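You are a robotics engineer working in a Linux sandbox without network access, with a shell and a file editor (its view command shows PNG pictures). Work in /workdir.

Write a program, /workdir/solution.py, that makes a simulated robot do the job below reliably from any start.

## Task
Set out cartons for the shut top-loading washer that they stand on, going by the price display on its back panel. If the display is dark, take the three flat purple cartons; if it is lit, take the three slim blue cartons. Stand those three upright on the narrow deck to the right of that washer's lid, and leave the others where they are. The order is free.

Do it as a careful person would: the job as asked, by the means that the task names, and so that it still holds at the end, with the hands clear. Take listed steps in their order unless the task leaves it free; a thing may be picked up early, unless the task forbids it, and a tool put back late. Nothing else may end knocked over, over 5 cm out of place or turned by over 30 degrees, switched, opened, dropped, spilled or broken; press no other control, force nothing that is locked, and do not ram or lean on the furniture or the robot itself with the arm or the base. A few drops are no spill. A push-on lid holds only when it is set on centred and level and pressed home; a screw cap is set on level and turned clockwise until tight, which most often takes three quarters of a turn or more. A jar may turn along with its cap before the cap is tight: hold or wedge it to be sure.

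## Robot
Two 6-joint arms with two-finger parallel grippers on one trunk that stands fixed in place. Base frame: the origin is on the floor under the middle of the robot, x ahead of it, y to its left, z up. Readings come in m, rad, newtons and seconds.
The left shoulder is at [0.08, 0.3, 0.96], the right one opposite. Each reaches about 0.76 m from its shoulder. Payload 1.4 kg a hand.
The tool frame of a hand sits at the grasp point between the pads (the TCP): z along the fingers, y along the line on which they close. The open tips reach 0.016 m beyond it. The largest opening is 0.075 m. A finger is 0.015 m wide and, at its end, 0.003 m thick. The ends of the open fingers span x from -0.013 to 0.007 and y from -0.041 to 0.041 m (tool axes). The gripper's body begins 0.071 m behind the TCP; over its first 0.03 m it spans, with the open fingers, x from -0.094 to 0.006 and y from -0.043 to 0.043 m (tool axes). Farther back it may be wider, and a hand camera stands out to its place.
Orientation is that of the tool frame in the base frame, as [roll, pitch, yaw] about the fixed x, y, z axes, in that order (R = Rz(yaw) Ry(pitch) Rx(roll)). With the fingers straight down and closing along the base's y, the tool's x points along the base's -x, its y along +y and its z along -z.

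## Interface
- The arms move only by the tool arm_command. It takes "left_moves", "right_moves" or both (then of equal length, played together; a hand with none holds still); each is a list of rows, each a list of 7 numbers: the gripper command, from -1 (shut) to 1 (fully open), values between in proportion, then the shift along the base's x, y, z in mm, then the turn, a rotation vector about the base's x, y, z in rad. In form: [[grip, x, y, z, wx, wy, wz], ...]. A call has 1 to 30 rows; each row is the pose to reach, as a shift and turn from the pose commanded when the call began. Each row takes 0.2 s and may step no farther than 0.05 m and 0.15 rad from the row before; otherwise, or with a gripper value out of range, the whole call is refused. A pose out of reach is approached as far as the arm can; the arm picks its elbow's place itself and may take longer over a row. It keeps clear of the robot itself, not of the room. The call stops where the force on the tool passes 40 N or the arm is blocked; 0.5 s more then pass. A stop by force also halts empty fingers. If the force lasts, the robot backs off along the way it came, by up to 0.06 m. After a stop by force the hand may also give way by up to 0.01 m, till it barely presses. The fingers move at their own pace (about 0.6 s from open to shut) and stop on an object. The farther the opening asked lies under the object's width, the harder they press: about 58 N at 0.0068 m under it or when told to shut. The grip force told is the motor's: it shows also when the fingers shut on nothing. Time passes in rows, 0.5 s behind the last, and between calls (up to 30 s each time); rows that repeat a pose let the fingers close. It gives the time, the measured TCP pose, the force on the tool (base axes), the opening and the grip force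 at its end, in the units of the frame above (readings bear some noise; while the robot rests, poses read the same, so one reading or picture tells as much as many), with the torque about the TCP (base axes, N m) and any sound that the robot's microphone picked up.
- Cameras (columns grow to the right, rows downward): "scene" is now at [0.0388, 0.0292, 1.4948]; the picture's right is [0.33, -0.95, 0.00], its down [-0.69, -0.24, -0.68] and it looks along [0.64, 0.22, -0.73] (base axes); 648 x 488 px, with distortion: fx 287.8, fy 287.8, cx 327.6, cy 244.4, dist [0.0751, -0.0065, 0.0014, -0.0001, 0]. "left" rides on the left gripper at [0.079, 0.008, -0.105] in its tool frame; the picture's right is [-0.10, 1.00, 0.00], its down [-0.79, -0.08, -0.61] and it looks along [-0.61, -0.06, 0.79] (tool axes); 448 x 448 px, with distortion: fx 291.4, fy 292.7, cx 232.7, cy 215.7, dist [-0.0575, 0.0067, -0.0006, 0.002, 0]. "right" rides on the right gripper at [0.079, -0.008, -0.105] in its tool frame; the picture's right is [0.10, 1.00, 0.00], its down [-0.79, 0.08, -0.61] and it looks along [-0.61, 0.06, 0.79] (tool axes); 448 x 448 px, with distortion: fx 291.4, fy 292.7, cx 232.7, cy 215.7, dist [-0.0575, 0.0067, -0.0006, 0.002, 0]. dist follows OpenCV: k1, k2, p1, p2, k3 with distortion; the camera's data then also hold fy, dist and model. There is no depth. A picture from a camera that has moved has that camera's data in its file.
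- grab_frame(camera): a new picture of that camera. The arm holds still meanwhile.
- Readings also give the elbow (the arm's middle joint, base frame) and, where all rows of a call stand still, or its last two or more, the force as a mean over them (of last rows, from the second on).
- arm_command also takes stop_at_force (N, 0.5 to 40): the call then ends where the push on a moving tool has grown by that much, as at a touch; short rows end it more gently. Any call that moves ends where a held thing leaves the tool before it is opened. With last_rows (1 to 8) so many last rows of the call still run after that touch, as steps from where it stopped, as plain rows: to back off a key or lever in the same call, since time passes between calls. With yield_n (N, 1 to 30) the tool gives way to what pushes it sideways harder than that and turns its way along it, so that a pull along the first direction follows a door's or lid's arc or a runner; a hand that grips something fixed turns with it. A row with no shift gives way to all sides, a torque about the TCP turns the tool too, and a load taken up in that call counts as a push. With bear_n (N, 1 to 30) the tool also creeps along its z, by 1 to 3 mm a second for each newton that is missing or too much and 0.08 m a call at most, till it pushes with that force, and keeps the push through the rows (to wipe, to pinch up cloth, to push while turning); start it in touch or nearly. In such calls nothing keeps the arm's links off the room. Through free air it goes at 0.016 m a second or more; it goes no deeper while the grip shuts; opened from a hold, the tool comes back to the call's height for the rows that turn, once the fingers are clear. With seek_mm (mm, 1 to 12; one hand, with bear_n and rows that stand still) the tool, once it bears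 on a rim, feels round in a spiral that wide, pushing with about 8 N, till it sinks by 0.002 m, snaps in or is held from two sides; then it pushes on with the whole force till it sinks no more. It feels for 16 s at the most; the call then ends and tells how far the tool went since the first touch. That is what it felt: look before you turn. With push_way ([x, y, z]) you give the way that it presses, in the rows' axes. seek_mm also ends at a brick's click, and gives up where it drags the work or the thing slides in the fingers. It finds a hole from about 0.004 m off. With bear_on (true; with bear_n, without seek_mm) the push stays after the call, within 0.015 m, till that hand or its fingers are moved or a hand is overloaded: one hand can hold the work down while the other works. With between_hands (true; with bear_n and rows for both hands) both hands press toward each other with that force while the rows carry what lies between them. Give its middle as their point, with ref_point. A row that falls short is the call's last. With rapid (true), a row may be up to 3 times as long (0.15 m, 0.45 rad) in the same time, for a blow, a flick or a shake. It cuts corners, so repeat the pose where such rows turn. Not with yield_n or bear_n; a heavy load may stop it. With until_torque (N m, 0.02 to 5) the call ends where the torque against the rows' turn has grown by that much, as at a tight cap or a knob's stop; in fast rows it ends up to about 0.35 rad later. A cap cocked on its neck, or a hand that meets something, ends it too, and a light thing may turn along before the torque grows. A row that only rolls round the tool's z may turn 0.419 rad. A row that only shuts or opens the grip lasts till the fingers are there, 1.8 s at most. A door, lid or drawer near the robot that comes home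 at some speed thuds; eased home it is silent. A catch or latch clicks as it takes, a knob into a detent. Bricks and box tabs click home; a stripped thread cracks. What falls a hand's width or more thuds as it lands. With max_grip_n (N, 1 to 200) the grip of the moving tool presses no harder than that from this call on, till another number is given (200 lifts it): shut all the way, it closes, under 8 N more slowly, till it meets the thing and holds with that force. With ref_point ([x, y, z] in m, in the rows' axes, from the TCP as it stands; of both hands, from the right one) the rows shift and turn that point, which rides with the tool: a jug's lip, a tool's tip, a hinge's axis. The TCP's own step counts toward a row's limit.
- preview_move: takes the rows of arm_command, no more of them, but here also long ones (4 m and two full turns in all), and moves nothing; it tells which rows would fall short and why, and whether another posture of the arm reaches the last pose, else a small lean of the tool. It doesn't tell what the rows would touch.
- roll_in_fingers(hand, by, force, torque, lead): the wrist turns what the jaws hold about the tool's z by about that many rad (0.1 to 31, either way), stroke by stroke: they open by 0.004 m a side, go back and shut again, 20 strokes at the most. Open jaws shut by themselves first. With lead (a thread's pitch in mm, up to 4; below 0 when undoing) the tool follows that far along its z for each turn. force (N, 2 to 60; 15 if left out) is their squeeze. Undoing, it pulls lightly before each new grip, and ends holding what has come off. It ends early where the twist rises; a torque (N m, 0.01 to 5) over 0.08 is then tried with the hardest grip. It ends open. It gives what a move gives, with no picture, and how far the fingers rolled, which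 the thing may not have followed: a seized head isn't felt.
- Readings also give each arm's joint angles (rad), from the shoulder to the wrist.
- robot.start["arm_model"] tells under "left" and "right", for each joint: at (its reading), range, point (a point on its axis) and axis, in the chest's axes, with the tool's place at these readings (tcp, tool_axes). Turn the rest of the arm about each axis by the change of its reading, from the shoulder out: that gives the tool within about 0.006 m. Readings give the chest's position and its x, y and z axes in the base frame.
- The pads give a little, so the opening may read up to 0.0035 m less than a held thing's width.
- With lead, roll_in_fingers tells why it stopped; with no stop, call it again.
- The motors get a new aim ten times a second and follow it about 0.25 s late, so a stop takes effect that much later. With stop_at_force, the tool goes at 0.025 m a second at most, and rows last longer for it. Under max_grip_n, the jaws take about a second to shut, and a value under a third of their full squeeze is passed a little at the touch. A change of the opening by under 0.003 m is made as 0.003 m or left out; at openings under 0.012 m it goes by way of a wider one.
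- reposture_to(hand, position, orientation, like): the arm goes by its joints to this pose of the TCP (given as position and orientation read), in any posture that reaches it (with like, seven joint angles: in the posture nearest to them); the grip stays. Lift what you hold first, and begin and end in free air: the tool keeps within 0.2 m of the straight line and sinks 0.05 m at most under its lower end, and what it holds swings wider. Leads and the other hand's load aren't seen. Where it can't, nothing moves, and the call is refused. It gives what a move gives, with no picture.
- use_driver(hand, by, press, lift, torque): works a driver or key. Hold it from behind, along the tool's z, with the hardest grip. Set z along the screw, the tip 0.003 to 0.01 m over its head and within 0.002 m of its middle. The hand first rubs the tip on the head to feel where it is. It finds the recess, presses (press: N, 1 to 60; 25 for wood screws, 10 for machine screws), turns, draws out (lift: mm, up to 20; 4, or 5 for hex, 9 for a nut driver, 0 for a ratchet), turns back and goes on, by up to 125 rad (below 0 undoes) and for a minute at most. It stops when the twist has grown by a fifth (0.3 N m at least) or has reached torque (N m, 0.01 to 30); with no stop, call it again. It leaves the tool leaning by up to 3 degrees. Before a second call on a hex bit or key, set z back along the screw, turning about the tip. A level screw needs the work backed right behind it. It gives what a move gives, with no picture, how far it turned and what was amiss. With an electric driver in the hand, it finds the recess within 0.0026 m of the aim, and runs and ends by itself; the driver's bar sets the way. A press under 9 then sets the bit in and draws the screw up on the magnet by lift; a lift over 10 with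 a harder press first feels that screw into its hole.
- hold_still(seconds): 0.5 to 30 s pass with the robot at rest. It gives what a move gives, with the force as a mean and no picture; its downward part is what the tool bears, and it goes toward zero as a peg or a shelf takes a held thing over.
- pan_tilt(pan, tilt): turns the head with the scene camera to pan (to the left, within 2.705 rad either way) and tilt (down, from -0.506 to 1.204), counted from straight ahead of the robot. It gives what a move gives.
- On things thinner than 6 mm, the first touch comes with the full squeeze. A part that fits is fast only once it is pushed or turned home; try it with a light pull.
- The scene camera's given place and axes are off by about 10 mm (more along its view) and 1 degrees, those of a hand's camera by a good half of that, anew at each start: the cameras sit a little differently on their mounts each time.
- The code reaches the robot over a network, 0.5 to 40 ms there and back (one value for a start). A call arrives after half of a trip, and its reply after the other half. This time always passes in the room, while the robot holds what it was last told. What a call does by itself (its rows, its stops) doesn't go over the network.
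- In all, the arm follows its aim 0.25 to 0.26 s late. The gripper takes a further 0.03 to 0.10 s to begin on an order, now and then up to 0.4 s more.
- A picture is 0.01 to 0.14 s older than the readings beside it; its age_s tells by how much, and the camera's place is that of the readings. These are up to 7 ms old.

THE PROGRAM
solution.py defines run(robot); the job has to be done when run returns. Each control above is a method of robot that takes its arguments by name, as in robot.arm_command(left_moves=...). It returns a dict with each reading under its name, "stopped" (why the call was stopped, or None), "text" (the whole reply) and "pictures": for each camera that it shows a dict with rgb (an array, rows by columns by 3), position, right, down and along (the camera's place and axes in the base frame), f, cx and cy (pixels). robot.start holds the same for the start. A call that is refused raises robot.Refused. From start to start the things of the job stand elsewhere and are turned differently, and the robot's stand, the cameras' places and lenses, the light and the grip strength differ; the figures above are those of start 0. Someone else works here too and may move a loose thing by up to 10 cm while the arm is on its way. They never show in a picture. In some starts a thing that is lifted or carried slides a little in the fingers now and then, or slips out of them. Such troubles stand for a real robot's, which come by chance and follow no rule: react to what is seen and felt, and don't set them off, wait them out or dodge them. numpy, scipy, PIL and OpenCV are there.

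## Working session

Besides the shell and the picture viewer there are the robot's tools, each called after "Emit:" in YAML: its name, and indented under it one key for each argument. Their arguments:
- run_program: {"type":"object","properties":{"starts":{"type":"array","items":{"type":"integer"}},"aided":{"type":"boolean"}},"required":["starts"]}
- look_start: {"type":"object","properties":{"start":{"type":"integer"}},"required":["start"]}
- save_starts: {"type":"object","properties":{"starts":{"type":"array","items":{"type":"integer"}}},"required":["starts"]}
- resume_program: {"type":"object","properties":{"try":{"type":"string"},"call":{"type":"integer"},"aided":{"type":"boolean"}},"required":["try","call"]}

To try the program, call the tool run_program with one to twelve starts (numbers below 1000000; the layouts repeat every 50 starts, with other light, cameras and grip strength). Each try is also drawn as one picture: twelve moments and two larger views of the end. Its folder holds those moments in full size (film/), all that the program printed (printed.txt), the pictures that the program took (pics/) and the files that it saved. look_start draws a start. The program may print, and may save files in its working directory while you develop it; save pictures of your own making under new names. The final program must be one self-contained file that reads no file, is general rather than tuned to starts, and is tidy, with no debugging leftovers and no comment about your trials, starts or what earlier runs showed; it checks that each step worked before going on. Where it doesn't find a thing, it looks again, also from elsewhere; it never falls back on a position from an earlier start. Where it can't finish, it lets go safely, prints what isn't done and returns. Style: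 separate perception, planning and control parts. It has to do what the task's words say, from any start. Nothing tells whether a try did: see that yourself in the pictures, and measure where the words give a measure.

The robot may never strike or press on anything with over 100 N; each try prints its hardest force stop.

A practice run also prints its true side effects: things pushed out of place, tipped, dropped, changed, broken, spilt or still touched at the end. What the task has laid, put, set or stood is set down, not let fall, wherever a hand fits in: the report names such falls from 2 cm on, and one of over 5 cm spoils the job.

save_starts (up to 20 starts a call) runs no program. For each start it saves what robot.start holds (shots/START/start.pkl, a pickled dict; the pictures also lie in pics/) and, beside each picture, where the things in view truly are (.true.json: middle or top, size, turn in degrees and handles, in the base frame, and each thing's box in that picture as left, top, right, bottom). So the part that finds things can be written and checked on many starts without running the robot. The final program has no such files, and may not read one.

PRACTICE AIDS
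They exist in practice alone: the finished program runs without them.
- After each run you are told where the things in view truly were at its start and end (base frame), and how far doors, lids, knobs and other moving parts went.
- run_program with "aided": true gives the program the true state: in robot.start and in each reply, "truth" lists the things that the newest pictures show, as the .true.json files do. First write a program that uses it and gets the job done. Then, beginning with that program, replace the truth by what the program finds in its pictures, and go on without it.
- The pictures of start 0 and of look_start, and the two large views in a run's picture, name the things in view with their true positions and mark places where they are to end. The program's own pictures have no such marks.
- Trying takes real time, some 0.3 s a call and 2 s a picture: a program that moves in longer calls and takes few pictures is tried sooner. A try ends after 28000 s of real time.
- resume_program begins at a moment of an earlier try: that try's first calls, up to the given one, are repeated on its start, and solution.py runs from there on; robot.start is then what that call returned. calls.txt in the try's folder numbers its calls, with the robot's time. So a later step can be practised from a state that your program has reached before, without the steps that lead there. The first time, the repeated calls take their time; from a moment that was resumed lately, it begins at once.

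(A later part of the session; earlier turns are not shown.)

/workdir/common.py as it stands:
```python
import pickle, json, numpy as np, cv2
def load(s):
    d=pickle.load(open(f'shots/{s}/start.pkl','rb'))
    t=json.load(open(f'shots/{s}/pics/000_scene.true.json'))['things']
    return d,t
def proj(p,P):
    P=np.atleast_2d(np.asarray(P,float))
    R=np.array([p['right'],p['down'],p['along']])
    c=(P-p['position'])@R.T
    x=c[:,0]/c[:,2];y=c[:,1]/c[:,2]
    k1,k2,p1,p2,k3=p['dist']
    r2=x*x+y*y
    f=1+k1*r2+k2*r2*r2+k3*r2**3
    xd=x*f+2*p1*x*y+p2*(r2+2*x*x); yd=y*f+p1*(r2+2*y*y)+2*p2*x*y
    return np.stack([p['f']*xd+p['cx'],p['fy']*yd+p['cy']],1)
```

View /workdir/w/a.png

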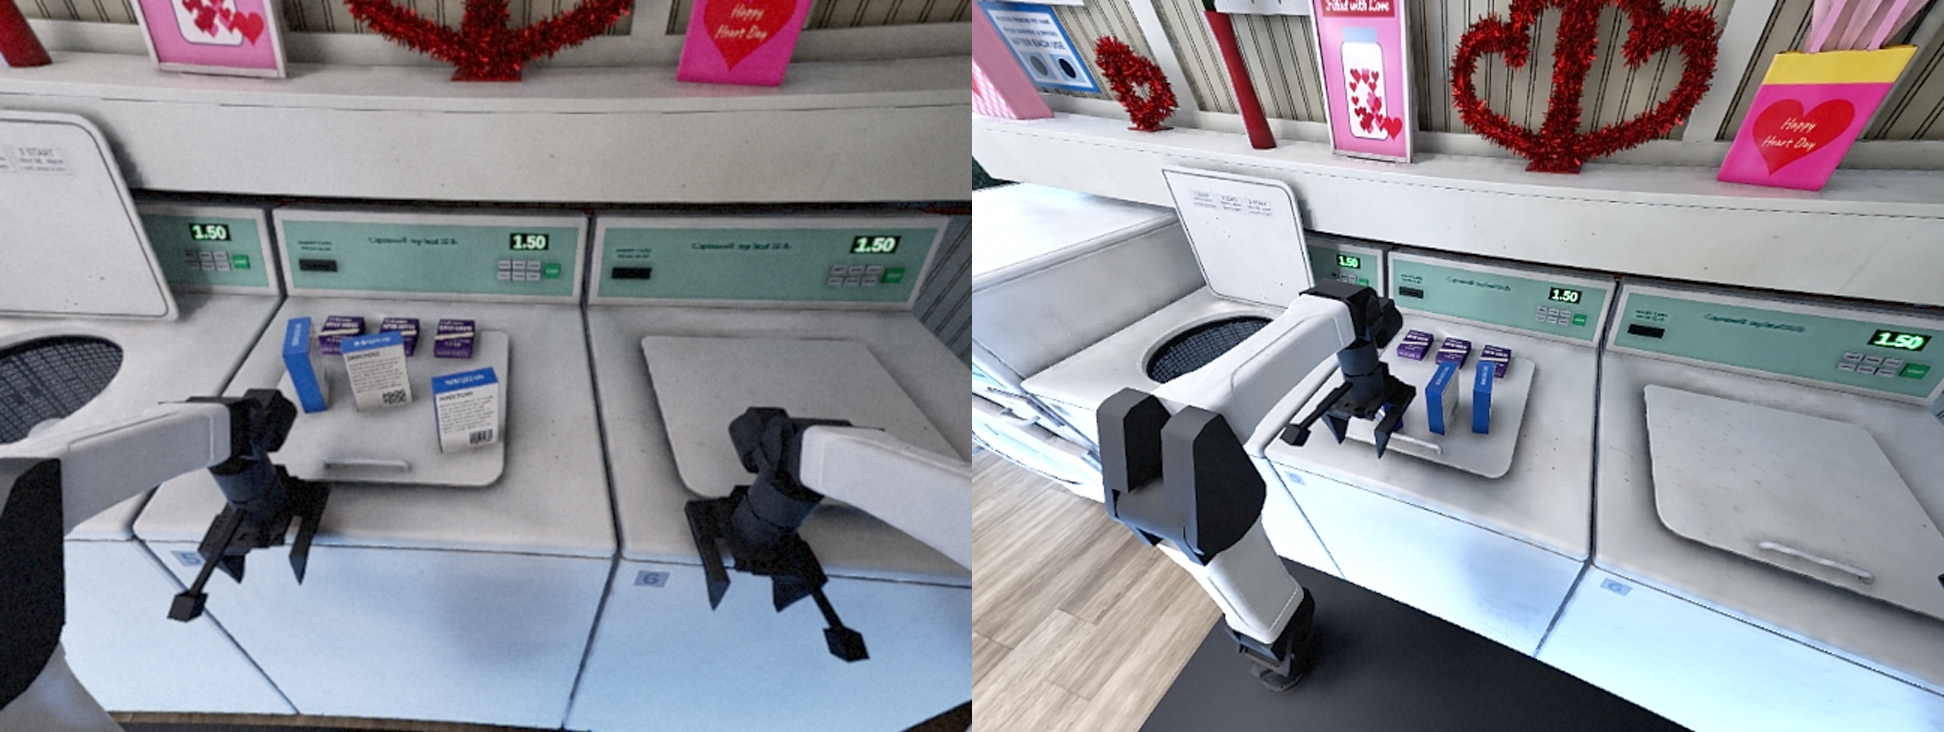

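View /workdir/w/b.png

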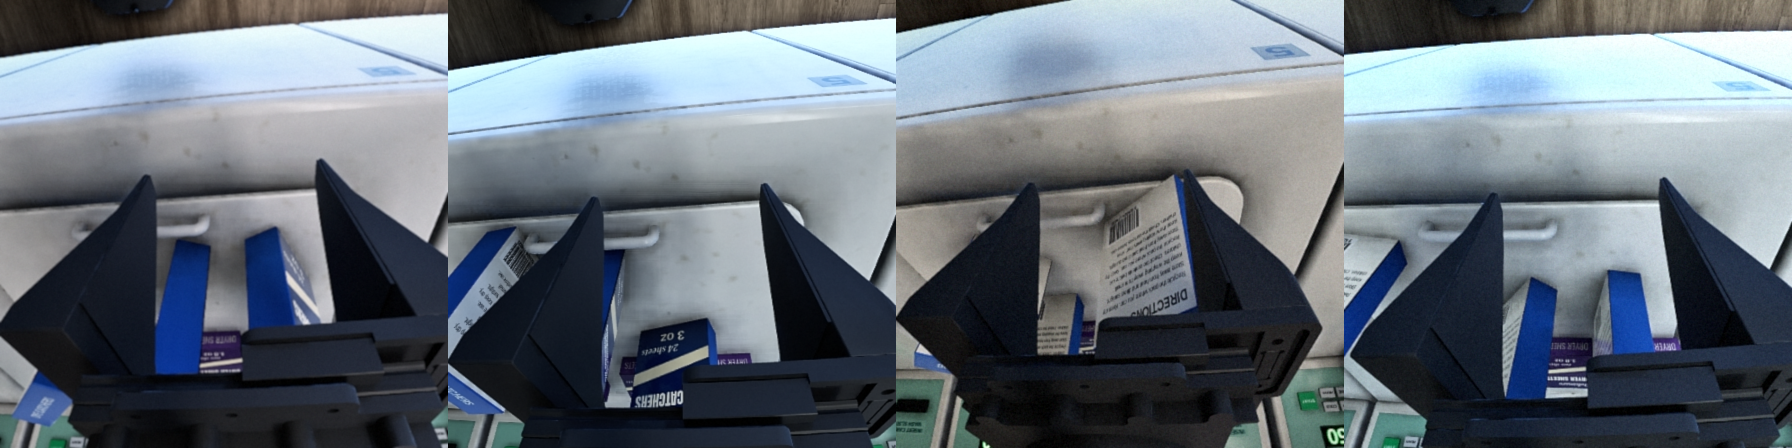

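```bash
cd /workdir; cat > kin.py <<'E'
import numpy as np
from scipy.spatial.transform import Rotation as Rot
L1=0.264; L2=np.hypot(0.245,0.06); A2=np.arctan2(0.06,0.245); L3=0.074; L4=0.1666; OFF=0.044
LO=np.array([-2.583,-1.536,0.035,-1.536,0.035,-2.059]); HI=np.array([3.019,2.059,3.054,1.536,3.107,2.059])
def ik(hand,p,R):
    sg=1 if hand=='left' else -1
    x,y,z=R[...,0],R[...,1],R[...,2]
    W=p-L4*z-OFF*x-np.array([0.06,0.3*sg,0.96])
    psi=np.arctan2(W[...,1],W[...,0])
    er=np.stack([np.cos(psi),np.sin(psi),0*psi],-1); en=np.stack([-np.sin(psi),np.cos(psi),0*psi],-1)
    zr=(z*er).sum(-1); zn=(z*en).sum(-1)
    th=np.arctan2(zr,z[...,2]); th=np.where(th<-1,th+2*np.pi,th)
    r=np.hypot(W[...,0],W[...,1])-0.02-L3*np.sin(th); h=W[...,2]-L3*np.cos(th)
    D=np.hypot(r,h)
    c=np.clip((D*D-L1*L1-L2*L2)/(2*L1*L2),-1,1); e=np.arccos(c)
    q2=np.arctan2(r,h)-np.arctan2(L2*np.sin(e),L1+L2*np.cos(e))
    q4=e+A2; q5=th-q2-q4
    yaw=np.arcsin(np.clip(zn,-1,1))
    x0=er*np.cos(th)[...,None]+np.array([0,0,-1.])*np.sin(th)[...,None]
    y0=np.cross(z,x0)
    roll=np.arctan2((x*y0).sum(-1),(x*x0).sum(-1))
    q=np.stack([-sg*psi,q2,q4,q5,np.pi/2+sg*yaw,-sg*roll],-1)
    return q,D
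if __name__=='__main__':
    from common import *
    for s in (0,1,9,39,40):
        d,t=load(s)
        for h in ('left','right'):
            q,D=ik(h,np.array(d[h+'_position']),Rot.from_euler('xyz',d[h+'_orientation']).as_matrix())
            print(h,q.round(3),np.delete(d[h+'_joint angles'],2),D.round(3))
E
python3 kin.py
cat > reach.py <<'E'
from kin import *
from common import *
def frame(az,el,flip):
    z=np.stack([np.cos(az)*np.cos(el),np.sin(az)*np.cos(el),-np.sin(el)],-1)
    y=np.stack([-np.sin(az),np.cos(az),0*az],-1)*flip
    return np.stack([np.cross(y,z),y,z],-1)
for s in range(50):
    d,t=load(s)
    dk=[x for x in t if 'deck' in x['name']][0]['top']
    for b in t:
        if b['name']!='dye catcher box': continue
        out=[]
        for h in ('left','right'):
            best=None
            for dl in (0,5,10,15,20,25,30,40,50):
                el=np.radians(np.arange(10,91,5.)); res=[]
                for side in (0,180):
                  for sd in (-1,1):
                    az=np.radians(b['yaw']+side+sd*dl)+0*el
                    u=np.array([np.cos(np.radians(b['yaw']+side)),np.sin(np.radians(b['yaw']+side)),0])
                    for flip in (1,-1):
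                        p=np.array([*b['centre'][:2],1.03])-0.02*u
                        q,D=ik(h,p,frame(az,el,flip))
                        ok=(D<0.505)&(q>LO+0.05).all(-1)&(q<HI-0.05).all(-1)
                        if ok.any(): res.append((flip,int(np.degrees(el[ok].min()).round()),int(np.degrees(el[ok].max()).round())))
                if res: best=(dl,sorted(set(res)));break
            out.append(best)
        if not (out[0] and out[0][0]==0 and max(r[2] for r in out[0][1])>=45): print(s,b['centre'][:2],b['yaw'],'deck',dk[:2],'L',out[0],'R',out[1])
E
python3 reach.py
```

```text
left [ 0.005  0.135  2.065  0.938  1.577 -0.006] [ 0.005  0.136  2.065  0.937  1.578 -0.005] 0.316
right [ 0.006  0.137  2.064  0.935  1.563 -0.004] [ 0.007  0.136  2.066  0.934  1.564 -0.003] 0.316
left [-0.006  0.083  1.526  1.529  1.575 -0.004] [-0.005  0.082  1.527  1.529  1.576 -0.003] 0.413
right [-0.632  0.022  1.584  1.529  1.568 -0.629] [-0.632  0.023  1.585  1.527  1.569 -0.627] 0.404
left [0.191 0.128 2.064 0.949 1.576 0.192] [0.192 0.129 2.065 0.949 1.578 0.192] 0.316
right [0.189 0.13  2.073 0.929 1.566 0.192] [0.188 0.131 2.072 0.929 1.566 0.192] 0.314
left [-0.27   0.128  2.076  0.934  1.577 -0.277] [-0.271  0.127  2.077  0.932  1.576 -0.278] 0.314
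right [-0.006  0.136  2.066  0.932  1.575 -0.004] [-0.005  0.138  2.066  0.932  1.576 -0.003] 0.316
left [-0.631  0.023  1.584  1.527  1.581 -0.628] [-0.632  0.023  1.585  1.525  1.581 -0.628] 0.404
right [-0.625  0.026  1.583  1.543  1.576 -0.621] [-0.625  0.024  1.585  1.541  1.576 -0.621] 0.404
2 [0.508, 0.088] 45.0 deck [0.555, -0.02] L (0, [(-1, 15, 30)]) R (0, [(1, 10, 45)])
3 [0.674, 0.006] -10.0 deck [0.655, -0.12] L (0, [(1, 10, 25)]) R (0, [(1, 10, 15)])
3 [0.621, 0.105] 19.0 deck [0.655, -0.12] L (0, [(1, 10, 35)]) R (0, [(1, 10, 20)])
4 [0.634, 0.043] 80.0 deck [0.605, -0.07] L (20, [(1, 10, 10)]) R (5, [(1, 10, 10)])
6 [0.519, 0.08] -113.0 deck [0.655, -0.07] L (20, [(-1, 10, 35), (1, 10, 20)]) R (0, [(1, 10, 40)])
6 [0.641, 0.162] -66.0 deck [0.655, -0.07] L (0, [(1, 10, 20)]) R None
6 [0.623, 0.362] -30.0 deck [0.655, -0.07] L (0, [(1, 10, 40)]) R None
7 [0.566, 0.271] -75.0 deck [0.555, -0.07] L (5, [(-1, 10, 45), (1, 10, 25)]) R None
8 [0.687, -0.009] -13.0 deck [0.655, -0.22] L (0, [(1, 10, 20)]) R (0, [(1, 10, 10)])
8 [0.524, 0.2] -104.0 deck [0.655, -0.22] L (20, [(-1, 10, 45), (1, 10, 30)]) R (0, [(1, 10, 20)])
9 [0.609, 0.329] 53.0 deck [0.605, -0.07] L (0, [(1, 10, 35)]) R None
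11 [0.619, 0.116] -85.0 deck [0.655, -0.07] L (5, [(1, 10, 10)]) R (25, [(1, 10, 10)])
11 [0.615, 0.361] -125.0 deck [0.655, -0.07] L (0, [(1, 10, 35)]) R None
12 [0.592, 0.234] -58.0 deck [0.655, -0.07] L (0, [(1, 10, 40)]) R None
12 [0.621, 0.355] -33.0 deck [0.655, -0.07] L (0, [(1, 10, 40)]) R None
14 [0.545, 0.02] 43.0 deck [0.605, -0.12] L (5, [(-1, 10, 10)]) R (0, [(1, 10, 45)])
16 [0.603, 0.052] -95.0 deck [0.555, -0.07] L (10, [(1, 10, 10)]) R (0, [(1, 10, 10)])
16 [0.522, 0.329] -95.0 deck [0.555, -0.07] L (10, [(-1, 25, 35)]) R None
17 [0.442, 0.098] -113.0 deck [0.555, -0.02] L (15, [(-1, 15, 55), (1, 25, 35)]) R (0, [(1, 10, 50)])
17 [0.53, 0.172] 59.0 deck [0.555, -0.02] L (5, [(-1, 10, 40), (1, 15, 20)]) R (0, [(1, 10, 30)])
19 [0.467, -0.04] -125.0 deck [0.605, -0.17] L (20, [(-1, 10, 35), (1, 10, 15)]) R (0, [(1, 10, 65)])
20 [0.543, -0.045] -82.0 deck [0.605, -0.17] L (0, [(1, 10, 30)]) R (5, [(-1, 10, 30), (1, 10, 15)])
21 [0.462, 0.149] 53.0 deck [0.555, -0.07] L (5, [(-1, 10, 60), (1, 15, 45)]) R (0, [(1, 10, 45)])
21 [0.567, 0.164] 93.0 deck [0.555, -0.07] L (5, [(-1, 10, 35), (1, 10, 15)]) R (10, [(1, 10, 10)])
22 [0.521, 0.372] -71.0 deck [0.605, -0.07] L (10, [(-1, 15, 45)]) R None
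23 [0.66, 0.173] -56.0 deck [0.655, -0.02] L (0, [(1, 10, 25)]) R None
23 [0.672, 0.3] 146.0 deck [0.655, -0.02] L (0, [(1, 10, 35)]) R None
24 [0.607, 0.039] 55.0 deck [0.655, -0.12] L (25, [(1, 10, 15)]) R (0, [(1, 10, 30)])
24 [0.694, 0.074] 112.0 deck [0.655, -0.12] L (5, [(1, 10, 10)]) R None
25 [0.588, 0.179] 55.0 deck [0.655, -0.12] L (0, [(-1, 10, 20)]) R (0, [(1, 10, 15)])
25 [0.594, 0.301] 72.0 deck [0.655, -0.12] L (5, [(-1, 10, 30), (1, 10, 10)]) R None
26 [0.554, -0.018] 10.0 deck [0.605, -0.12] L (0, [(1, 10, 35)]) R (0, [(1, 10, 50)])
26 [0.61, 0.114] -115.0 deck [0.605, -0.12] L (25, [(1, 10, 15)]) R (0, [(1, 10, 20)])
28 [0.511, 0.079] -107.0 deck [0.605, -0.07] L (15, [(-1, 10, 45), (1, 10, 25)]) R (0, [(1, 10, 40)])
28 [0.624, 0.334] 85.0 deck [0.605, -0.07] L (15, [(-1, 10, 10)]) R None
29 [0.596, 0.006] 54.0 deck [0.655, -0.12] L (25, [(1, 10, 10)]) R (0, [(1, 10, 35)])
30 [0.54, -0.124] 0.0 deck [0.655, -0.22] L (0, [(1, 10, 20)]) R (0, [(1, 10, 60)])
30 [0.571, -0.031] -20.0 deck [0.655, -0.22] L (0, [(1, 10, 40)]) R (0, [(1, 10, 30)])
32 [0.612, 0.293] 99.0 deck [0.605, -0.12] L (15, [(-1, 10, 20), (1, 10, 10)]) R None
33 [0.655, -0.041] 118.0 deck [0.605, -0.17] L (0, [(1, 10, 15)]) R (40, [(1, 10, 10)])
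34 [0.501, 0.103] -95.0 deck [0.555, -0.12] L (0, [(-1, 20, 30)]) R (0, [(1, 10, 30)])
35 [0.691, 0.055] 15.0 deck [0.655, -0.07] L (0, [(1, 10, 15)]) R (0, [(1, 10, 15)])
35 [0.557, 0.051] 40.0 deck [0.655, -0.07] L (0, [(-1, 10, 15), (1, 10, 10)]) R (0, [(1, 10, 40)])
36 [0.556, 0.09] 52.0 deck [0.655, -0.12] L (10, [(-1, 10, 30), (1, 10, 15)]) R (0, [(1, 10, 35)])
36 [0.704, 0.128] -87.0 deck [0.655, -0.12] L (30, [(1, 10, 10)]) R None
37 [0.568, 0.01] -123.0 deck [0.555, -0.22] L (25, [(1, 10, 10)]) R (0, [(1, 10, 40)])
37 [0.47, 0.001] -112.0 deck [0.555, -0.22] L (10, [(-1, 10, 45), (1, 10, 25)]) R (0, [(1, 10, 60)])
37 [0.574, 0.221] 99.0 deck [0.555, -0.22] L (5, [(-1, 10, 35), (1, 10, 15)]) R (40, [(1, 10, 10)])
38 [0.512, 0.057] 73.0 deck [0.605, -0.07] L (10, [(-1, 10, 30), (1, 10, 10)]) R (0, [(1, 10, 40)])
38 [0.597, 0.064] 96.0 deck [0.605, -0.07] L (0, [(1, 10, 15)]) R (10, [(1, 10, 10)])
38 [0.508, 0.229] -117.0 deck [0.605, -0.07] L (0, [(-1, 30, 40)]) R (0, [(1, 10, 20)])
39 [0.558, -0.001] 117.0 deck [0.605, -0.12] L (0, [(1, 10, 40)]) R (25, [(1, 10, 10)])
40 [0.44, 0.168] 82.0 deck [0.555, -0.12] L (5, [(-1, 40, 50)]) R (0, [(1, 10, 35)])
40 [0.578, 0.249] -97.0 deck [0.555, -0.12] L (20, [(-1, 10, 25)]) R None
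41 [0.468, 0.086] -103.0 deck [0.605, -0.07] L (5, [(-1, 15, 45)]) R (0, [(1, 10, 45)])
41 [0.578, 0.148] 76.0 deck [0.605, -0.07] L (20, [(-1, 10, 15)]) R (0, [(1, 10, 15)])
43 [0.614, 0.091] -152.0 deck [0.655, -0.12] L (0, [(1, 10, 25)]) R (0, [(1, 10, 25)])
45 [0.6, 0.014] 1.0 deck [0.605, -0.12] L (0, [(1, 10, 35)]) R (0, [(1, 10, 35)])
45 [0.556, 0.174] -84.0 deck [0.605, -0.12] L (0, [(-1, 10, 25)]) R (15, [(1, 10, 10)])
47 [0.623, 0.223] 89.0 deck [0.555, -0.02] L (20, [(-1, 20, 20), (1, 10, 10)]) R None
48 [0.478, 0.022] -123.0 deck [0.605, -0.12] L (20, [(-1, 10, 30)]) R (0, [(1, 10, 55)])
49 [0.473, 0.007] -148.0 deck [0.555, -0.12] L (0, [(-1, 10, 40), (1, 10, 25)]) R (0, [(1, 10, 60)])
```

```bash
cd /workdir; cat >> common.py <<'E'
from scipy.spatial.transform import Rotation as Rot
def corners(c,size,yaw):
    S=np.array([[i,j,k] for i in(-1,1) for j in(-1,1) for k in(-1,1)])*np.array(size)/2
    return Rot.from_euler('z',yaw,degrees=True).apply(S)+c
def lidc(t):
    dk=[x for x in t if 'deck' in x['name']][0]['top']
    return np.array([dk[0]+0.003,dk[1]+0.277,0.])
def perturb(p,x):
    q=dict(p); r=Rot.from_rotvec(x[3:6])
    q['position']=p['position']+x[:3]
    for k in('right','down','along'): q[k]=r.apply(p[k])
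    return q
E
python3 - <<'E'
from common import *
for s in (0,5,7,12,33):
    d,t=load(s); p=d['pictures']['scene']
    for b in t:
        if 'box' in b['name']:
            uv=proj(p,corners(b['centre'],b['size'],b['yaw']))
            print(s,b['name'],(np.r_[uv.min(0),uv.max(0)]-b['box']).round(1))
acc=[]
xs=np.arange(0.45,-0.40,-0.001); ys=np.arange(0.5,-0.6,-0.001)
X,Y=np.meshgrid(xs,ys,indexing='ij')
for s in range(60):
    d,t=load(s); p=d['pictures']['scene']; L=lidc(t)
    uv=proj(p,np.stack([X.ravel()+L[0],Y.ravel()+L[1],0*X.ravel()+0.915],1)).astype(np.float32)
    acc.append(cv2.remap(p['rgb'],uv[:,0].reshape(X.shape),uv[:,1].reshape(X.shape),cv2.INTER_LINEAR))
cv2.imwrite('w/a.png',np.median(acc,0).astype(np.uint8)[:,:,::-1])
E
```

```text
0 dye catcher box [-6.2 -3.2 -5.  -1. ]
0 dye catcher box [-6.6 -3.9 -6.  -2.8]
0 dye catcher box [-7.6 -4.2 -6.3 -2.1]
0 dryer sheet box [-10.1  -3.6  -5.4  -1.7]
0 dryer sheet box [-9.8 -4.2 -4.9 -3.3]
5 dye catcher box [ 1.3 -7.4  0.5 -5.9]
5 dye catcher box [-1.1 -6.9 -0.5 -4. ]
5 dye catcher box [-2.2 -5.2 -0.2 -3.9]
5 dryer sheet box [-1.5 -6.  -1.3 -5.5]
5 dryer sheet box [-1.9 -5.7 -1.   5.4]
7 dye catcher box [ 0.3  5.2 -1.6  2.1]
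7 dye catcher box [1.6 5.2 0.1 5.8]
7 dye catcher box [2.7 7.7 7.8 5.1]Traceback (most recent call last):
  File "<stdin>", line 7, in <module>
KeyError: 'box'
```

View /workdir/w/a.png

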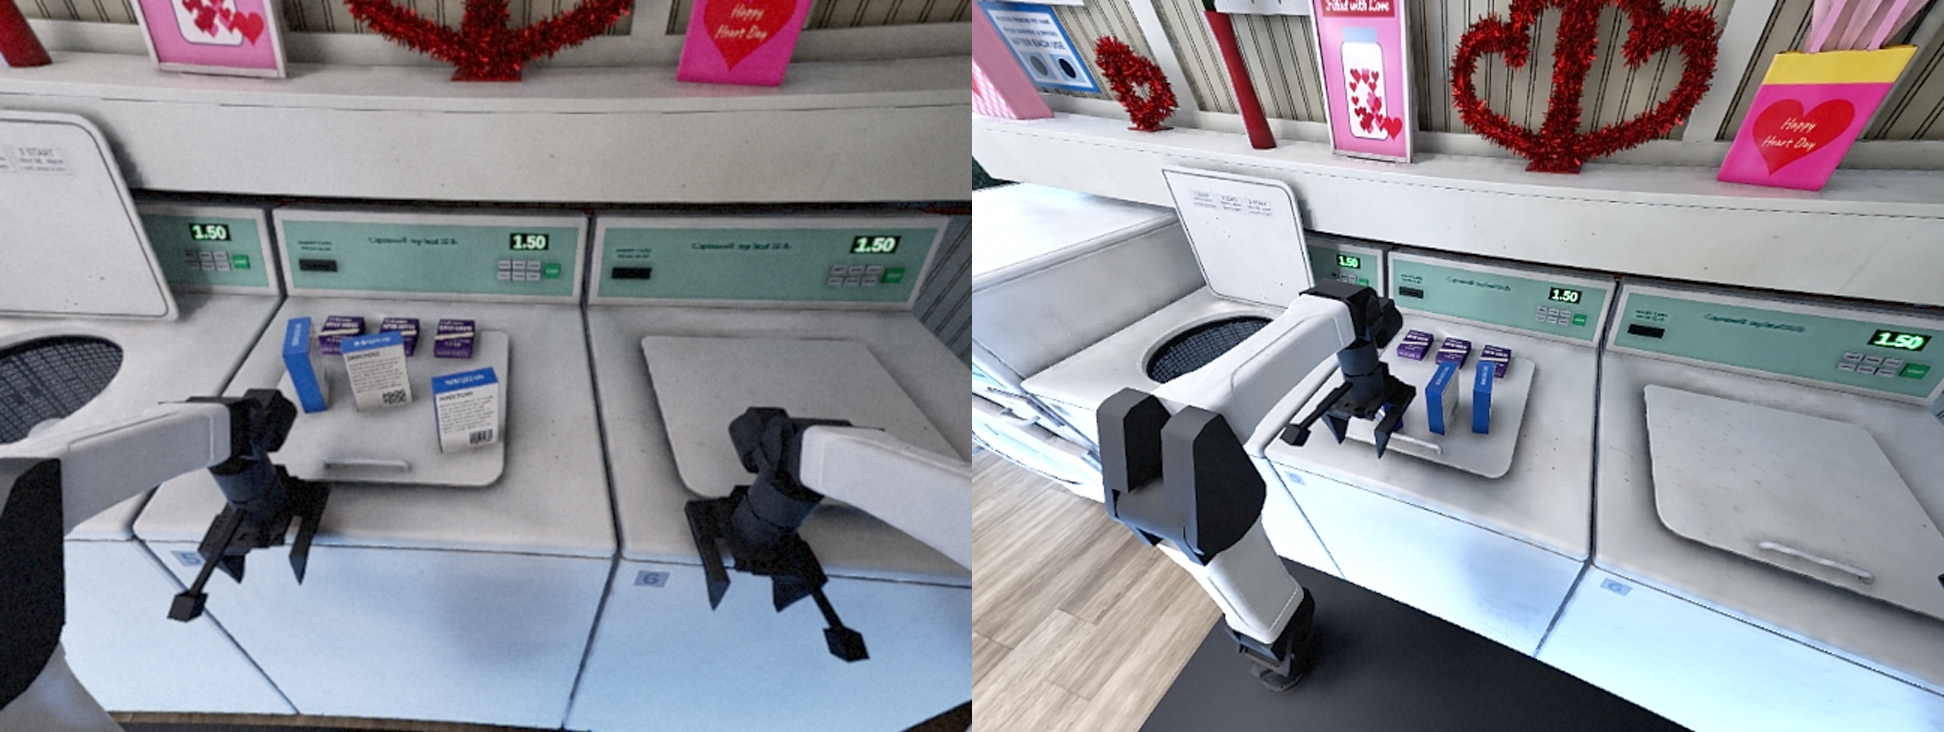

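```bash
cd /workdir; python3 - <<'E'
from common import *
acc=[]
xs=np.arange(0.5,-0.35,-0.001); ys=np.arange(0.5,-0.6,-0.001)
X,Y=np.meshgrid(xs,ys,indexing='ij')
for s in range(60):
    d,t=load(s); p=d['pictures']['scene']; L=lidc(t)
    uv=proj(p,np.stack([X.ravel()+L[0],Y.ravel()+L[1],0*X.ravel()+0.915],1)).astype(np.float32)
    acc.append(cv2.remap(p['rgb'],uv[:,0].reshape(X.shape),uv[:,1].reshape(X.shape),cv2.INTER_LINEAR))
cv2.imwrite('w/a.png',np.hstack([np.median(acc,0).astype(np.uint8),acc[33][:,100:900]])[:,:,::-1])
E
```

```text
(no output)
```

View /workdir/w/a.png

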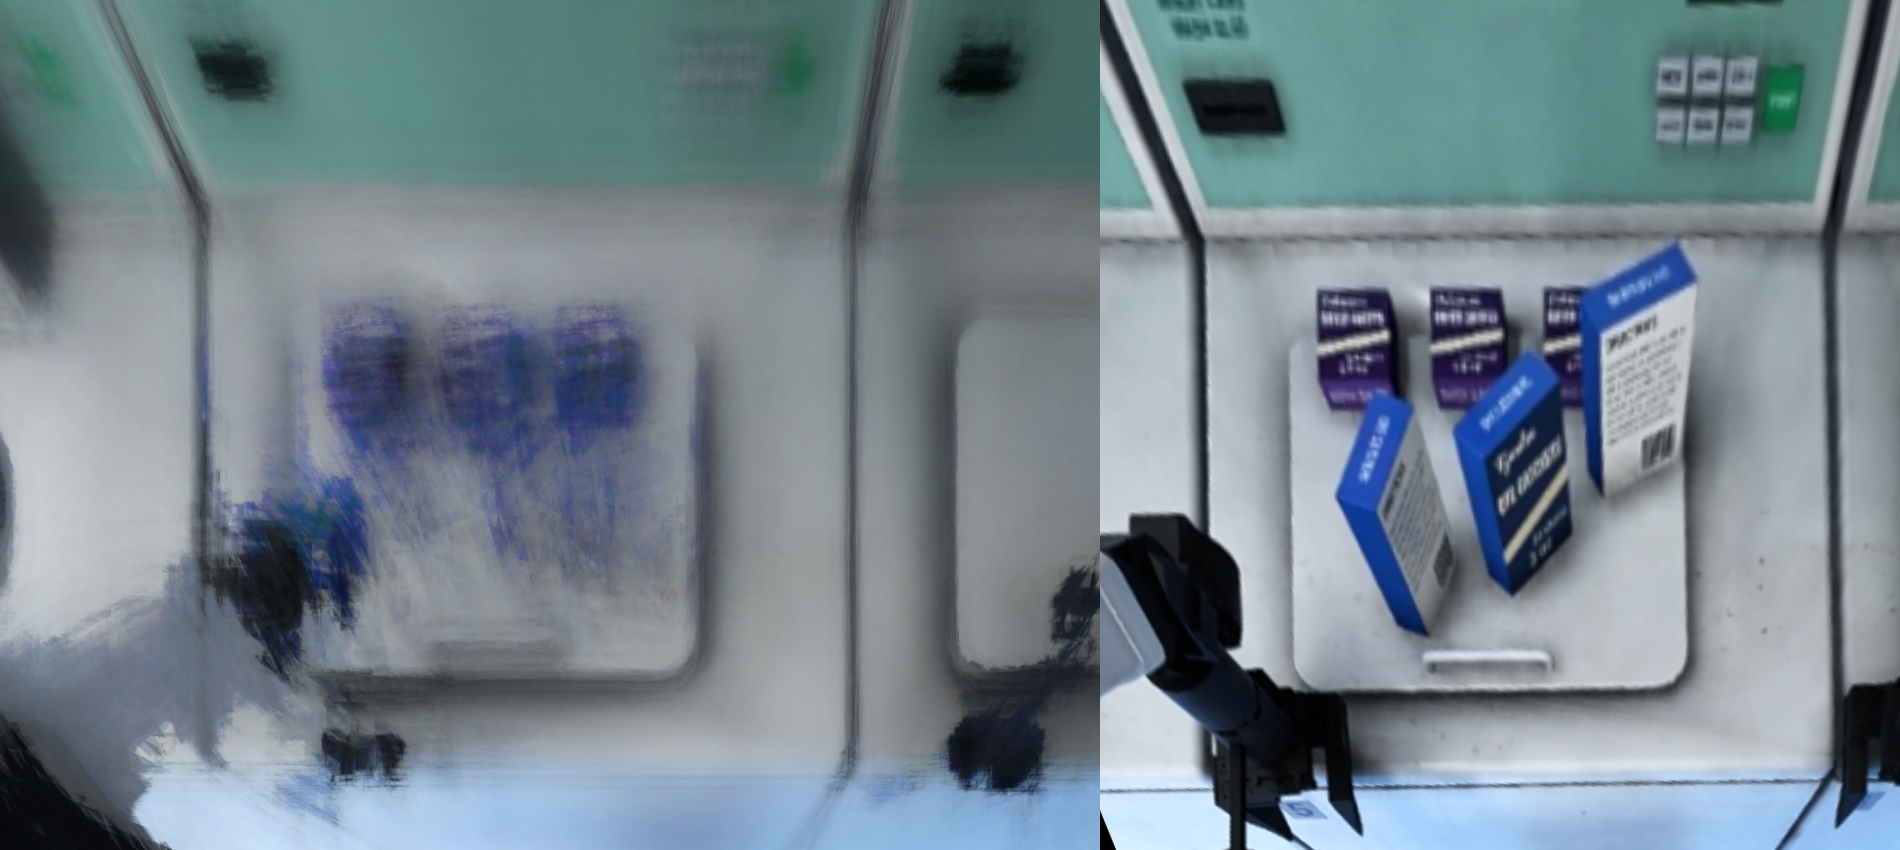

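```bash
cd /workdir; cat > kin.py <<'E'
import numpy as np
from scipy.spatial.transform import Rotation as Rot
L1=0.264; L2=np.hypot(0.245,0.06); A2=np.arctan2(0.06,0.245); L3=0.074; L4=0.1666; OFF=0.044
LO=np.array([-2.583,-1.536,0.035,-1.536,0.035,-2.059]); HI=np.array([3.019,2.059,3.054,1.536,3.107,2.059])
def ik(hand,p,R):
    sg=1 if hand=='left' else -1
    x,y,z=R[...,0],R[...,1],R[...,2]
    W=p-L4*z-OFF*x-np.array([0.06,0.3*sg,0.96])
    psi=np.arctan2(W[...,1],W[...,0])
    er=np.stack([np.cos(psi),np.sin(psi),0*psi],-1); en=np.stack([-np.sin(psi),np.cos(psi),0*psi],-1)
    zr=(z*er).sum(-1); zn=(z*en).sum(-1)
    th=np.arctan2(zr,z[...,2]); th=np.where(th<-1,th+2*np.pi,th)
    r=np.hypot(W[...,0],W[...,1])-0.02-L3*np.sin(th); h=W[...,2]-L3*np.cos(th)
    D=np.hypot(r,h)
    c=np.clip((D*D-L1*L1-L2*L2)/(2*L1*L2),-1,1); e=np.arccos(c)
    q2=np.arctan2(r,h)-np.arctan2(L2*np.sin(e),L1+L2*np.cos(e))
    q4=e+A2; q5=th-q2-q4
    yaw=np.arcsin(np.clip(zn,-1,1))
    x0=er*np.cos(th)[...,None]+np.array([0,0,-1.])*np.sin(th)[...,None]
    y0=np.cross(z,x0)
    roll=np.arctan2((x*y0).sum(-1),(x*x0).sum(-1))
    q=np.stack([-sg*psi,q2,q4,q5,np.pi/2+sg*yaw,-sg*roll],-1)
    return q,D
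def fk(hand,q):
    sg=1 if hand=='left' else -1
    psi=-sg*q[0]; er=np.array([np.cos(psi),np.sin(psi),0]); en=np.array([-np.sin(psi),np.cos(psi),0]); ez=np.array([0,0,1.])
    d=lambda a: er*np.sin(a)+ez*np.cos(a)
    th=q[1]+q[2]+q[3]
    W=np.array([0.06,0.3*sg,0.96])+0.02*er+L1*d(q[1])+L2*d(q[1]+q[2]-A2)+L3*d(th)
    yaw=sg*(q[4]-np.pi/2); z=d(th)*np.cos(yaw)+en*np.sin(yaw)
    x0=d(th+np.pi/2); y0=np.cross(z,x0); r=-sg*q[5]
    x=x0*np.cos(r)+y0*np.sin(r)
    return W+L4*z+OFF*x, np.stack([x,np.cross(z,x),z],1)
def frame(az,el,roll=0.):
    az,el,roll=np.radians([az,el,roll])
    z=np.array([np.cos(az)*np.cos(el),np.sin(az)*np.cos(el),-np.sin(el)])
    y=np.array([-np.sin(az),np.cos(az),0])
    return np.stack([np.cross(y,z),y,z],-1)@Rot.from_euler('z',roll).as_matrix()
E
cat kin.py > explore_base.py
cat >> explore_base.py <<'E'
import pickle, time
LOG=[]
class Bot:
    def __init__(s,robot):
        s.r=robot; s.last=robot.start; s.grip={'left':1.,'right':1.}; LOG.append(('start',robot.start))
    def rec(s,tag,rep):
        LOG.append((tag,rep))
        if 'left_position' in rep: s.last=rep
        return rep
    def pose(s,h): return np.array(s.last[h+'_position']),Rot.from_euler('xyz',s.last[h+'_orientation']).as_matrix()
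    def go(s,h,p,R,tag='go',joint=True,step=0.03,hold=1,**kw):
        p0,R0=s.pose(h); p=np.array(p,float)
        q0,_=ik(h,p0,R0); q1,D=ik(h,p,R)
        assert D<0.516 and (q1>LO).all() and (q1<HI).all(),(tag,q1,D)
        n=int(max(np.linalg.norm(p-p0)/step,Rot.from_matrix(R@R0.T).magnitude()/0.10,np.abs(q1-q0).max()/0.12 if joint else 0))+1
        rows=[]
        for t in np.linspace(0,1,n+1)[1:]:
            if joint: pp,RR=fk(h,q0+t*(q1-q0))
            else: pp,RR=p0+t*(p-p0),Rot.from_rotvec(t*Rot.from_matrix(R@R0.T).as_rotvec()).as_matrix()@R0
            rows.append([s.grip[h],*(1000*(pp-p0)),*Rot.from_matrix(RR@R0.T).as_rotvec()])
        rows+= [rows[-1]]*hold
        rep=s.rec(tag,s.r.arm_command(**{h+'_moves':[[float(v) for v in r] for r in rows]},**kw))
        p1,R1=s.pose(h)
        print(tag,h,'n',n,'t',rep['t'],'stop',rep['stopped'],'err mm',(1000*(p1-p)).round(1),'deg',np.degrees(Rot.from_matrix(R1@R.T).as_rotvec()).round(1),'F',rep[h+'_force'],'D',round(float(D),3),list(rep.get('pictures',{})))
        return rep
    def jaw(s,h,g,n=3,**kw):
        s.grip[h]=g
        rep=s.rec('jaw',s.r.arm_command(**{h+'_moves':[[g,0,0,0,0,0,0]]*n},**kw))
        print('jaw',h,g,rep[h+'_gripper_width'],rep[h+'_gripper_force'],rep['t']); return rep
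    def shot(s,c,tag='shot'): return s.rec(tag,s.r.grab_frame(camera=c))
def save(): pickle.dump(LOG,open('log.pkl','wb'))
E
cp explore_base.py solution.py; cat >> solution.py <<'E'
def run(robot):
    b=Bot(robot)
    try:
        rep=b.go('left',[0.30,0.30,1.0],frame(0,90),joint=False); print(rep['text'])
        b.go('right',[0.30,-0.30,1.0],frame(0,90),joint=False)
        b.go('left',[0.30,0.50,1.13],frame(35,60))
        b.go('right',[0.30,-0.50,1.13],frame(-35,60))
        rep=b.rec('pt',robot.pan_tilt(pan=0.15,tilt=0.8)); print(rep['text'],list(rep['pictures']))
        rep=b.shot('scene'); print(rep['text'],list(rep))
        b.go('left',[0.40,0.30,1.15],frame(0,60))
        for p,a in [([0.45,0.2,1.15],(0,60,0)),([0.5,0.1,1.15],(-30,45,0)),([0.55,0.0,1.17],(-30,30,0)),([0.55,0.1,1.17],(-80,30,0)),([0.5,0.15,1.17],(-80,30,60)),
                    ([0.55,0.2,1.17],(0,30,90)),([0.55,0.2,1.17],(0,30,0)),([0.55,0.2,1.17],(0,30,-90)),([0.5,0.25,1.17],(45,30,0)),([0.65,0.2,1.17],(-10,20,0)),([0.45,0.2,1.15],(0,60,0))]:
            try: b.go('left',p,frame(*a))
            except AssertionError as e: print('skip',e); continue
            b.go('left',p,frame(*a),tag='fix',joint=False)
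            b.shot('scene'); b.shot('left')
        b.jaw('left',0.); b.shot('left'); b.jaw('left',-1.); b.shot('left'); b.jaw('left',1.)
    finally: save()
E
```

```text
(no output)
```

Emit:
run_program:
  starts: [0]
  aided: true

```text
start 0: the program ran to its end; ended at 43 s after 36 calls; force stops 0; side effects: none; picture: runs/005_start0/film.png
truly, at the start (base frame, m): dye catcher box middle [0.51, 0.064, 0.984], turned 108.0 degrees; washer five deck top [0.605, -0.07, 0.908], turned -90.0 degrees; dye catcher box middle [0.587, 0.212, 0.984], turned 108.0 degrees; dye catcher box middle [0.598, 0.33, 0.984], turned -165.0 degrees; washer five lid middle [0.608, 0.207, 0.915], turned to -0.0 degrees (shut 0.0, open 99.0); washer six lid middle [0.608, -0.451, 0.915], turned to -0.0 degrees (shut 0.0, open 99.0); dryer sheet box middle [0.746, 0.33, 0.932], turned -90.0 degrees; dryer sheet box middle [0.746, 0.22, 0.932], turned -90.0 degrees
truly, at the end (base frame, m): dye catcher box middle [0.51, 0.064, 0.984], turned 108.0 degrees; washer five deck top [0.605, -0.07, 0.908], turned -90.0 degrees; dye catcher box middle [0.587, 0.212, 0.984], turned 108.0 degrees; dye catcher box middle [0.598, 0.33, 0.984], turned -165.0 degrees; dryer sheet box middle [0.746, 0.22, 0.932], turned -90.0 degrees; washer five lid middle [0.608, 0.207, 0.915], turned to -0.0 degrees (shut 0.0, open 99.0); dryer sheet box middle [0.746, 0.11, 0.932], turned -90.0 degrees; dryer sheet box middle [0.746, 0.33, 0.932], turned -90.0 degrees; washer five hot button middle [0.922, 0.022, 0.993], slid to -0.0 (shut 0.0, open 0.002); washer five gentle button middle [0.915, 0.022, 0.971], slid to -0.0 (shut 0.0, open 0.002); washer six lid middle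 [0.608, -0.451, 0.915], turned to -0.0 degrees (shut 0.0, open 99.0); washer five warm button middle [0.922, -0.009, 0.993], slid to -0.0 (shut 0.0, open 0.002); washer five rinse button middle [0.915, -0.009, 0.971], slid to -0.0 (shut 0.0, open 0.002); washer five cold button middle [0.922, -0.04, 0.993], slid to -0.0 (shut 0.0, open 0.002); washer five heavy button middle [0.915, -0.04, 0.971], slid to -0.0 (shut 0.0, open 0.002); washer five start button middle [0.918, -0.079, 0.982], slid to -0.0 (shut 0.0, open 0.002)
truly, parts that move: washer five lid turns from 0 (shut) to 99 (open) degrees: -0 at the start, -0 to -0 on the way, -0 at the end; washer six lid turns from 0 (shut) to 99 (open) degrees: -0 at the start, -0 to -0 on the way, -0 at the end; washer five hot button slides from 0 (shut) to 2 (open) mm: -0 at the start, -0 to -0 on the way, -0 at the end; washer five gentle button slides from 0 (shut) to 2 (open) mm: -0 at the start, -0 to -0 on the way, -0 at the end; washer five warm button slides from 0 (shut) to 2 (open) mm: -0 at the start, -0 to -0 on the way, -0 at the end; washer five rinse button slides from 0 (shut) to 2 (open) mm: -0 at the start, -0 to -0 on the way, -0 at the end; washer five cold button slides from 0 (shut) to 2 (open) mm: -0 at the start, -0 to -0 on the way, -0 at the end; washer five heavy button slides from 0 (shut) to 2 (open) mm: -0 at the start, -0 to -0 on the way, -0 at the end
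e: [-0.04, -0.02, -0.07]
right_gripper_width: 0.0749
right_gripper_force: 0.1
right_joint angles: [-0.716, 0.007, 0.0, 1.227, 1.386, 1.524, -0.08]
right_elbow: [0.0768, -0.314, 1.2241]
chest position: [0.0002, -0.0001, 0.9599]
chest axes: [[1.0, 0.0, 0.0], [0.0, 1.0, 0.0], [0.0, 0.0, 1.0]]
head pan, tilt: [0.152, 0.799] []
taken ['stopped', 'text', 'taken', 'truth', 'pictures']
go left n 8 t 11.7 stop None err mm [3.1 2.  3.5] deg [-0.  -1.1 -0.5] F [1.3, -0.3, 3.0] D 0.483 []
skip ('go', array([0.28227485, 0.62403945, 0.24017101, 1.77108972, 1.71052112,
       0.24607364]), np.float64(0.5187721157183051))
go left n 8 t 14.1 stop None err mm [-2.3 -2.8  1.9] deg [0.2 0.3 0.7] F [-0.3, 0.9, 0.1] D 0.509 []
fix left n 1 t 15.2 stop None err mm [-0.8 -1.3 -7.8] deg [ 0.4  0.8 -0.2] F [-3.2, 0.5, -4.4] D 0.509 []
skip ('go', array([0.55634203, 0.7851508 , 0.24017101, 1.06930549, 1.59915155,
       0.01637602]), np.float64(0.5208957220785875))
skip ('go', array([ 0.1681571 ,  0.81352228,  0.24017101,  1.56081506,  0.61691057,
       -0.95104558]), np.float64(0.5755377592940991))
skip ('go', array([ 0.0667603 ,  0.51331799,  0.65707943,  1.57877372,  0.57178491,
       -2.16062535]), np.float64(0.5050702562854978))
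go left n 14 t 18.8 stop None err mm [ 2.3 -1.6  2.7] deg [-0.4  0.8 -1.5] F [7.4, -4.3, 5.3] D 0.442 []
fix left n 1 t 19.8 stop None err mm [-0.2  2.7 -0.1] deg [0.4 0.4 0.3] F [4.7, -0.8, 2.7] D 0.442 []
go left n 16 t 23.8 stop None err mm [-2.7  1.2  6. ] deg [ 0.4 -0.1  0.9] F [0.1, -1.4, 1.3] D 0.474 []
fix left n 1 t 24.7 stop None err mm [-1.2 -0.3  4.8] deg [-0.  -0.2  0.5] F [-0.7, 0.4, 2.1] D 0.474 []
go left n 16 t 28.7 stop None err mm [  4.2  -0.9 -10.1] deg [ 0.5  0.4 -0.4] F [3.1, -1.3, 2.2] D 0.425 []
fix left n 1 t 29.7 stop None err mm [ 0.6  0.2 -4.5] deg [ 0.   0.  -0.1] F [-0.1, -0.1, -1.7] D 0.425 []
go left n 14 t 33.3 stop None err mm [-2.   0.8 10.7] deg [-1.6 -1.1 -0.4] F [-3.2, 1.8, -3.0] D 0.504 []
fix left n 1 t 34.2 stop None err mm [ 0.9  0.6 -5.4] deg [0.5 0.8 0.3] F [2.4, -2.5, 3.2] D 0.504 []
go left n 10 t 37.2 stop None err mm [-6.5 -0.9  7.9] deg [-0.1 -0.6  0. ] F [-7.7, 1.0, -4.3] D 0.496 []
fix left n 1 t 38.1 stop None err mm [ 0.1 -1.3 -2.4] deg [-0.   0.1  0.1] F [-11.7, 1.2, -7.3] D 0.496 []
skip ('go', array([0.28227485, 0.62403945, 0.24017101, 1.77108972, 1.71052112,
       0.24607364]), np.float64(0.5187721157183051))
jaw left 0.0 0.0381 0.1 39.5
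jaw left -1.0 0.0 44.5 40.9
jaw left 1.0 0.0746 0.1 43.3
```

```bash
cd /workdir; ls runs/005_start0 runs/005_start0/pics | head -70; cat runs/005_start0/calls.txt | head -8; head -12 runs/005_start0/printed.txt; python3 - <<'E'
import pickle,numpy as np,cv2
L=pickle.load(open('runs/005_start0/log.pkl','rb'))
S=[r['pictures']['scene']['rgb'] for t,r in L if 'scene' in r['pictures']]
H=[r['pictures']['left']['rgb'] for t,r in L if 'left' in r['pictures']]
print(len(S),len(H))
g=lambda M:(255*(M/255.)**0.6).astype(np.uint8)[:,:,::-1]
S=[cv2.resize(s[30:330,120:480],None,fx=1.8,fy=1.8,interpolation=cv2.INTER_CUBIC) for s in S[2:8]]
cv2.imwrite('w/a.png',g(np.vstack([np.hstack(S[:3]),np.hstack(S[3:6])])))
cv2.imwrite('w/b.png',g(np.vstack([np.hstack(H[1:5]),np.hstack(H[5:9])])))
E
```

```text
runs/005_start0:
calls.txt
film
film.png
log.pkl
pics
printed.txt
solution.py

runs/005_start0/pics:
000_left.json
000_left.png
000_right.json
000_right.png
000_scene.json
000_scene.png
007_scene.json
007_scene.png
012_scene.json
012_scene.png
013_left.json
013_left.png
016_scene.json
016_scene.png
017_left.json
017_left.png
020_scene.json
020_scene.png
021_left.json
021_left.png
024_scene.json
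024_scene.png
025_left.json
025_left.png
028_scene.json
028_scene.png
029_left.json
029_left.png
032_scene.json
032_scene.png
033_left.json
033_left.png
035_left.json
035_left.png
037_left.json
037_left.png
1 1.6 s arm_command
2 3.1 s arm_command
3 5.6 s arm_command
4 8.2 s arm_command
5 9.3 s pan_tilt
6 9.4 s grab_frame
7 11.7 s arm_command
8 14.1 s arm_command
go left n 4 t 1.6 stop None err mm [-1.  -0.7 -6.6] deg [ 0.3  0.8 -0.3] F [-2.5, -0.8, -2.9] D 0.385 []
t: 1.6
left_position: [0.299, 0.2993, 0.9934]
left_orientation: [3.137, -0.014, 3.136]
left_force: [-2.5, -0.8, -2.9]
left_ft_torque: [0.0, -0.04, -0.03]
left_gripper_width: 0.0749
left_gripper_force: 0.1
left_joint angles: [0.005, 0.054, 0.0, 1.719, 1.382, 1.576, 0.002]
left_elbow: [0.0939, 0.2998, 1.224]
right_position: [0.3066, -0.2972, 0.8847]
right_orientation: [3.134, 0.005, -3.129]
8 9
```

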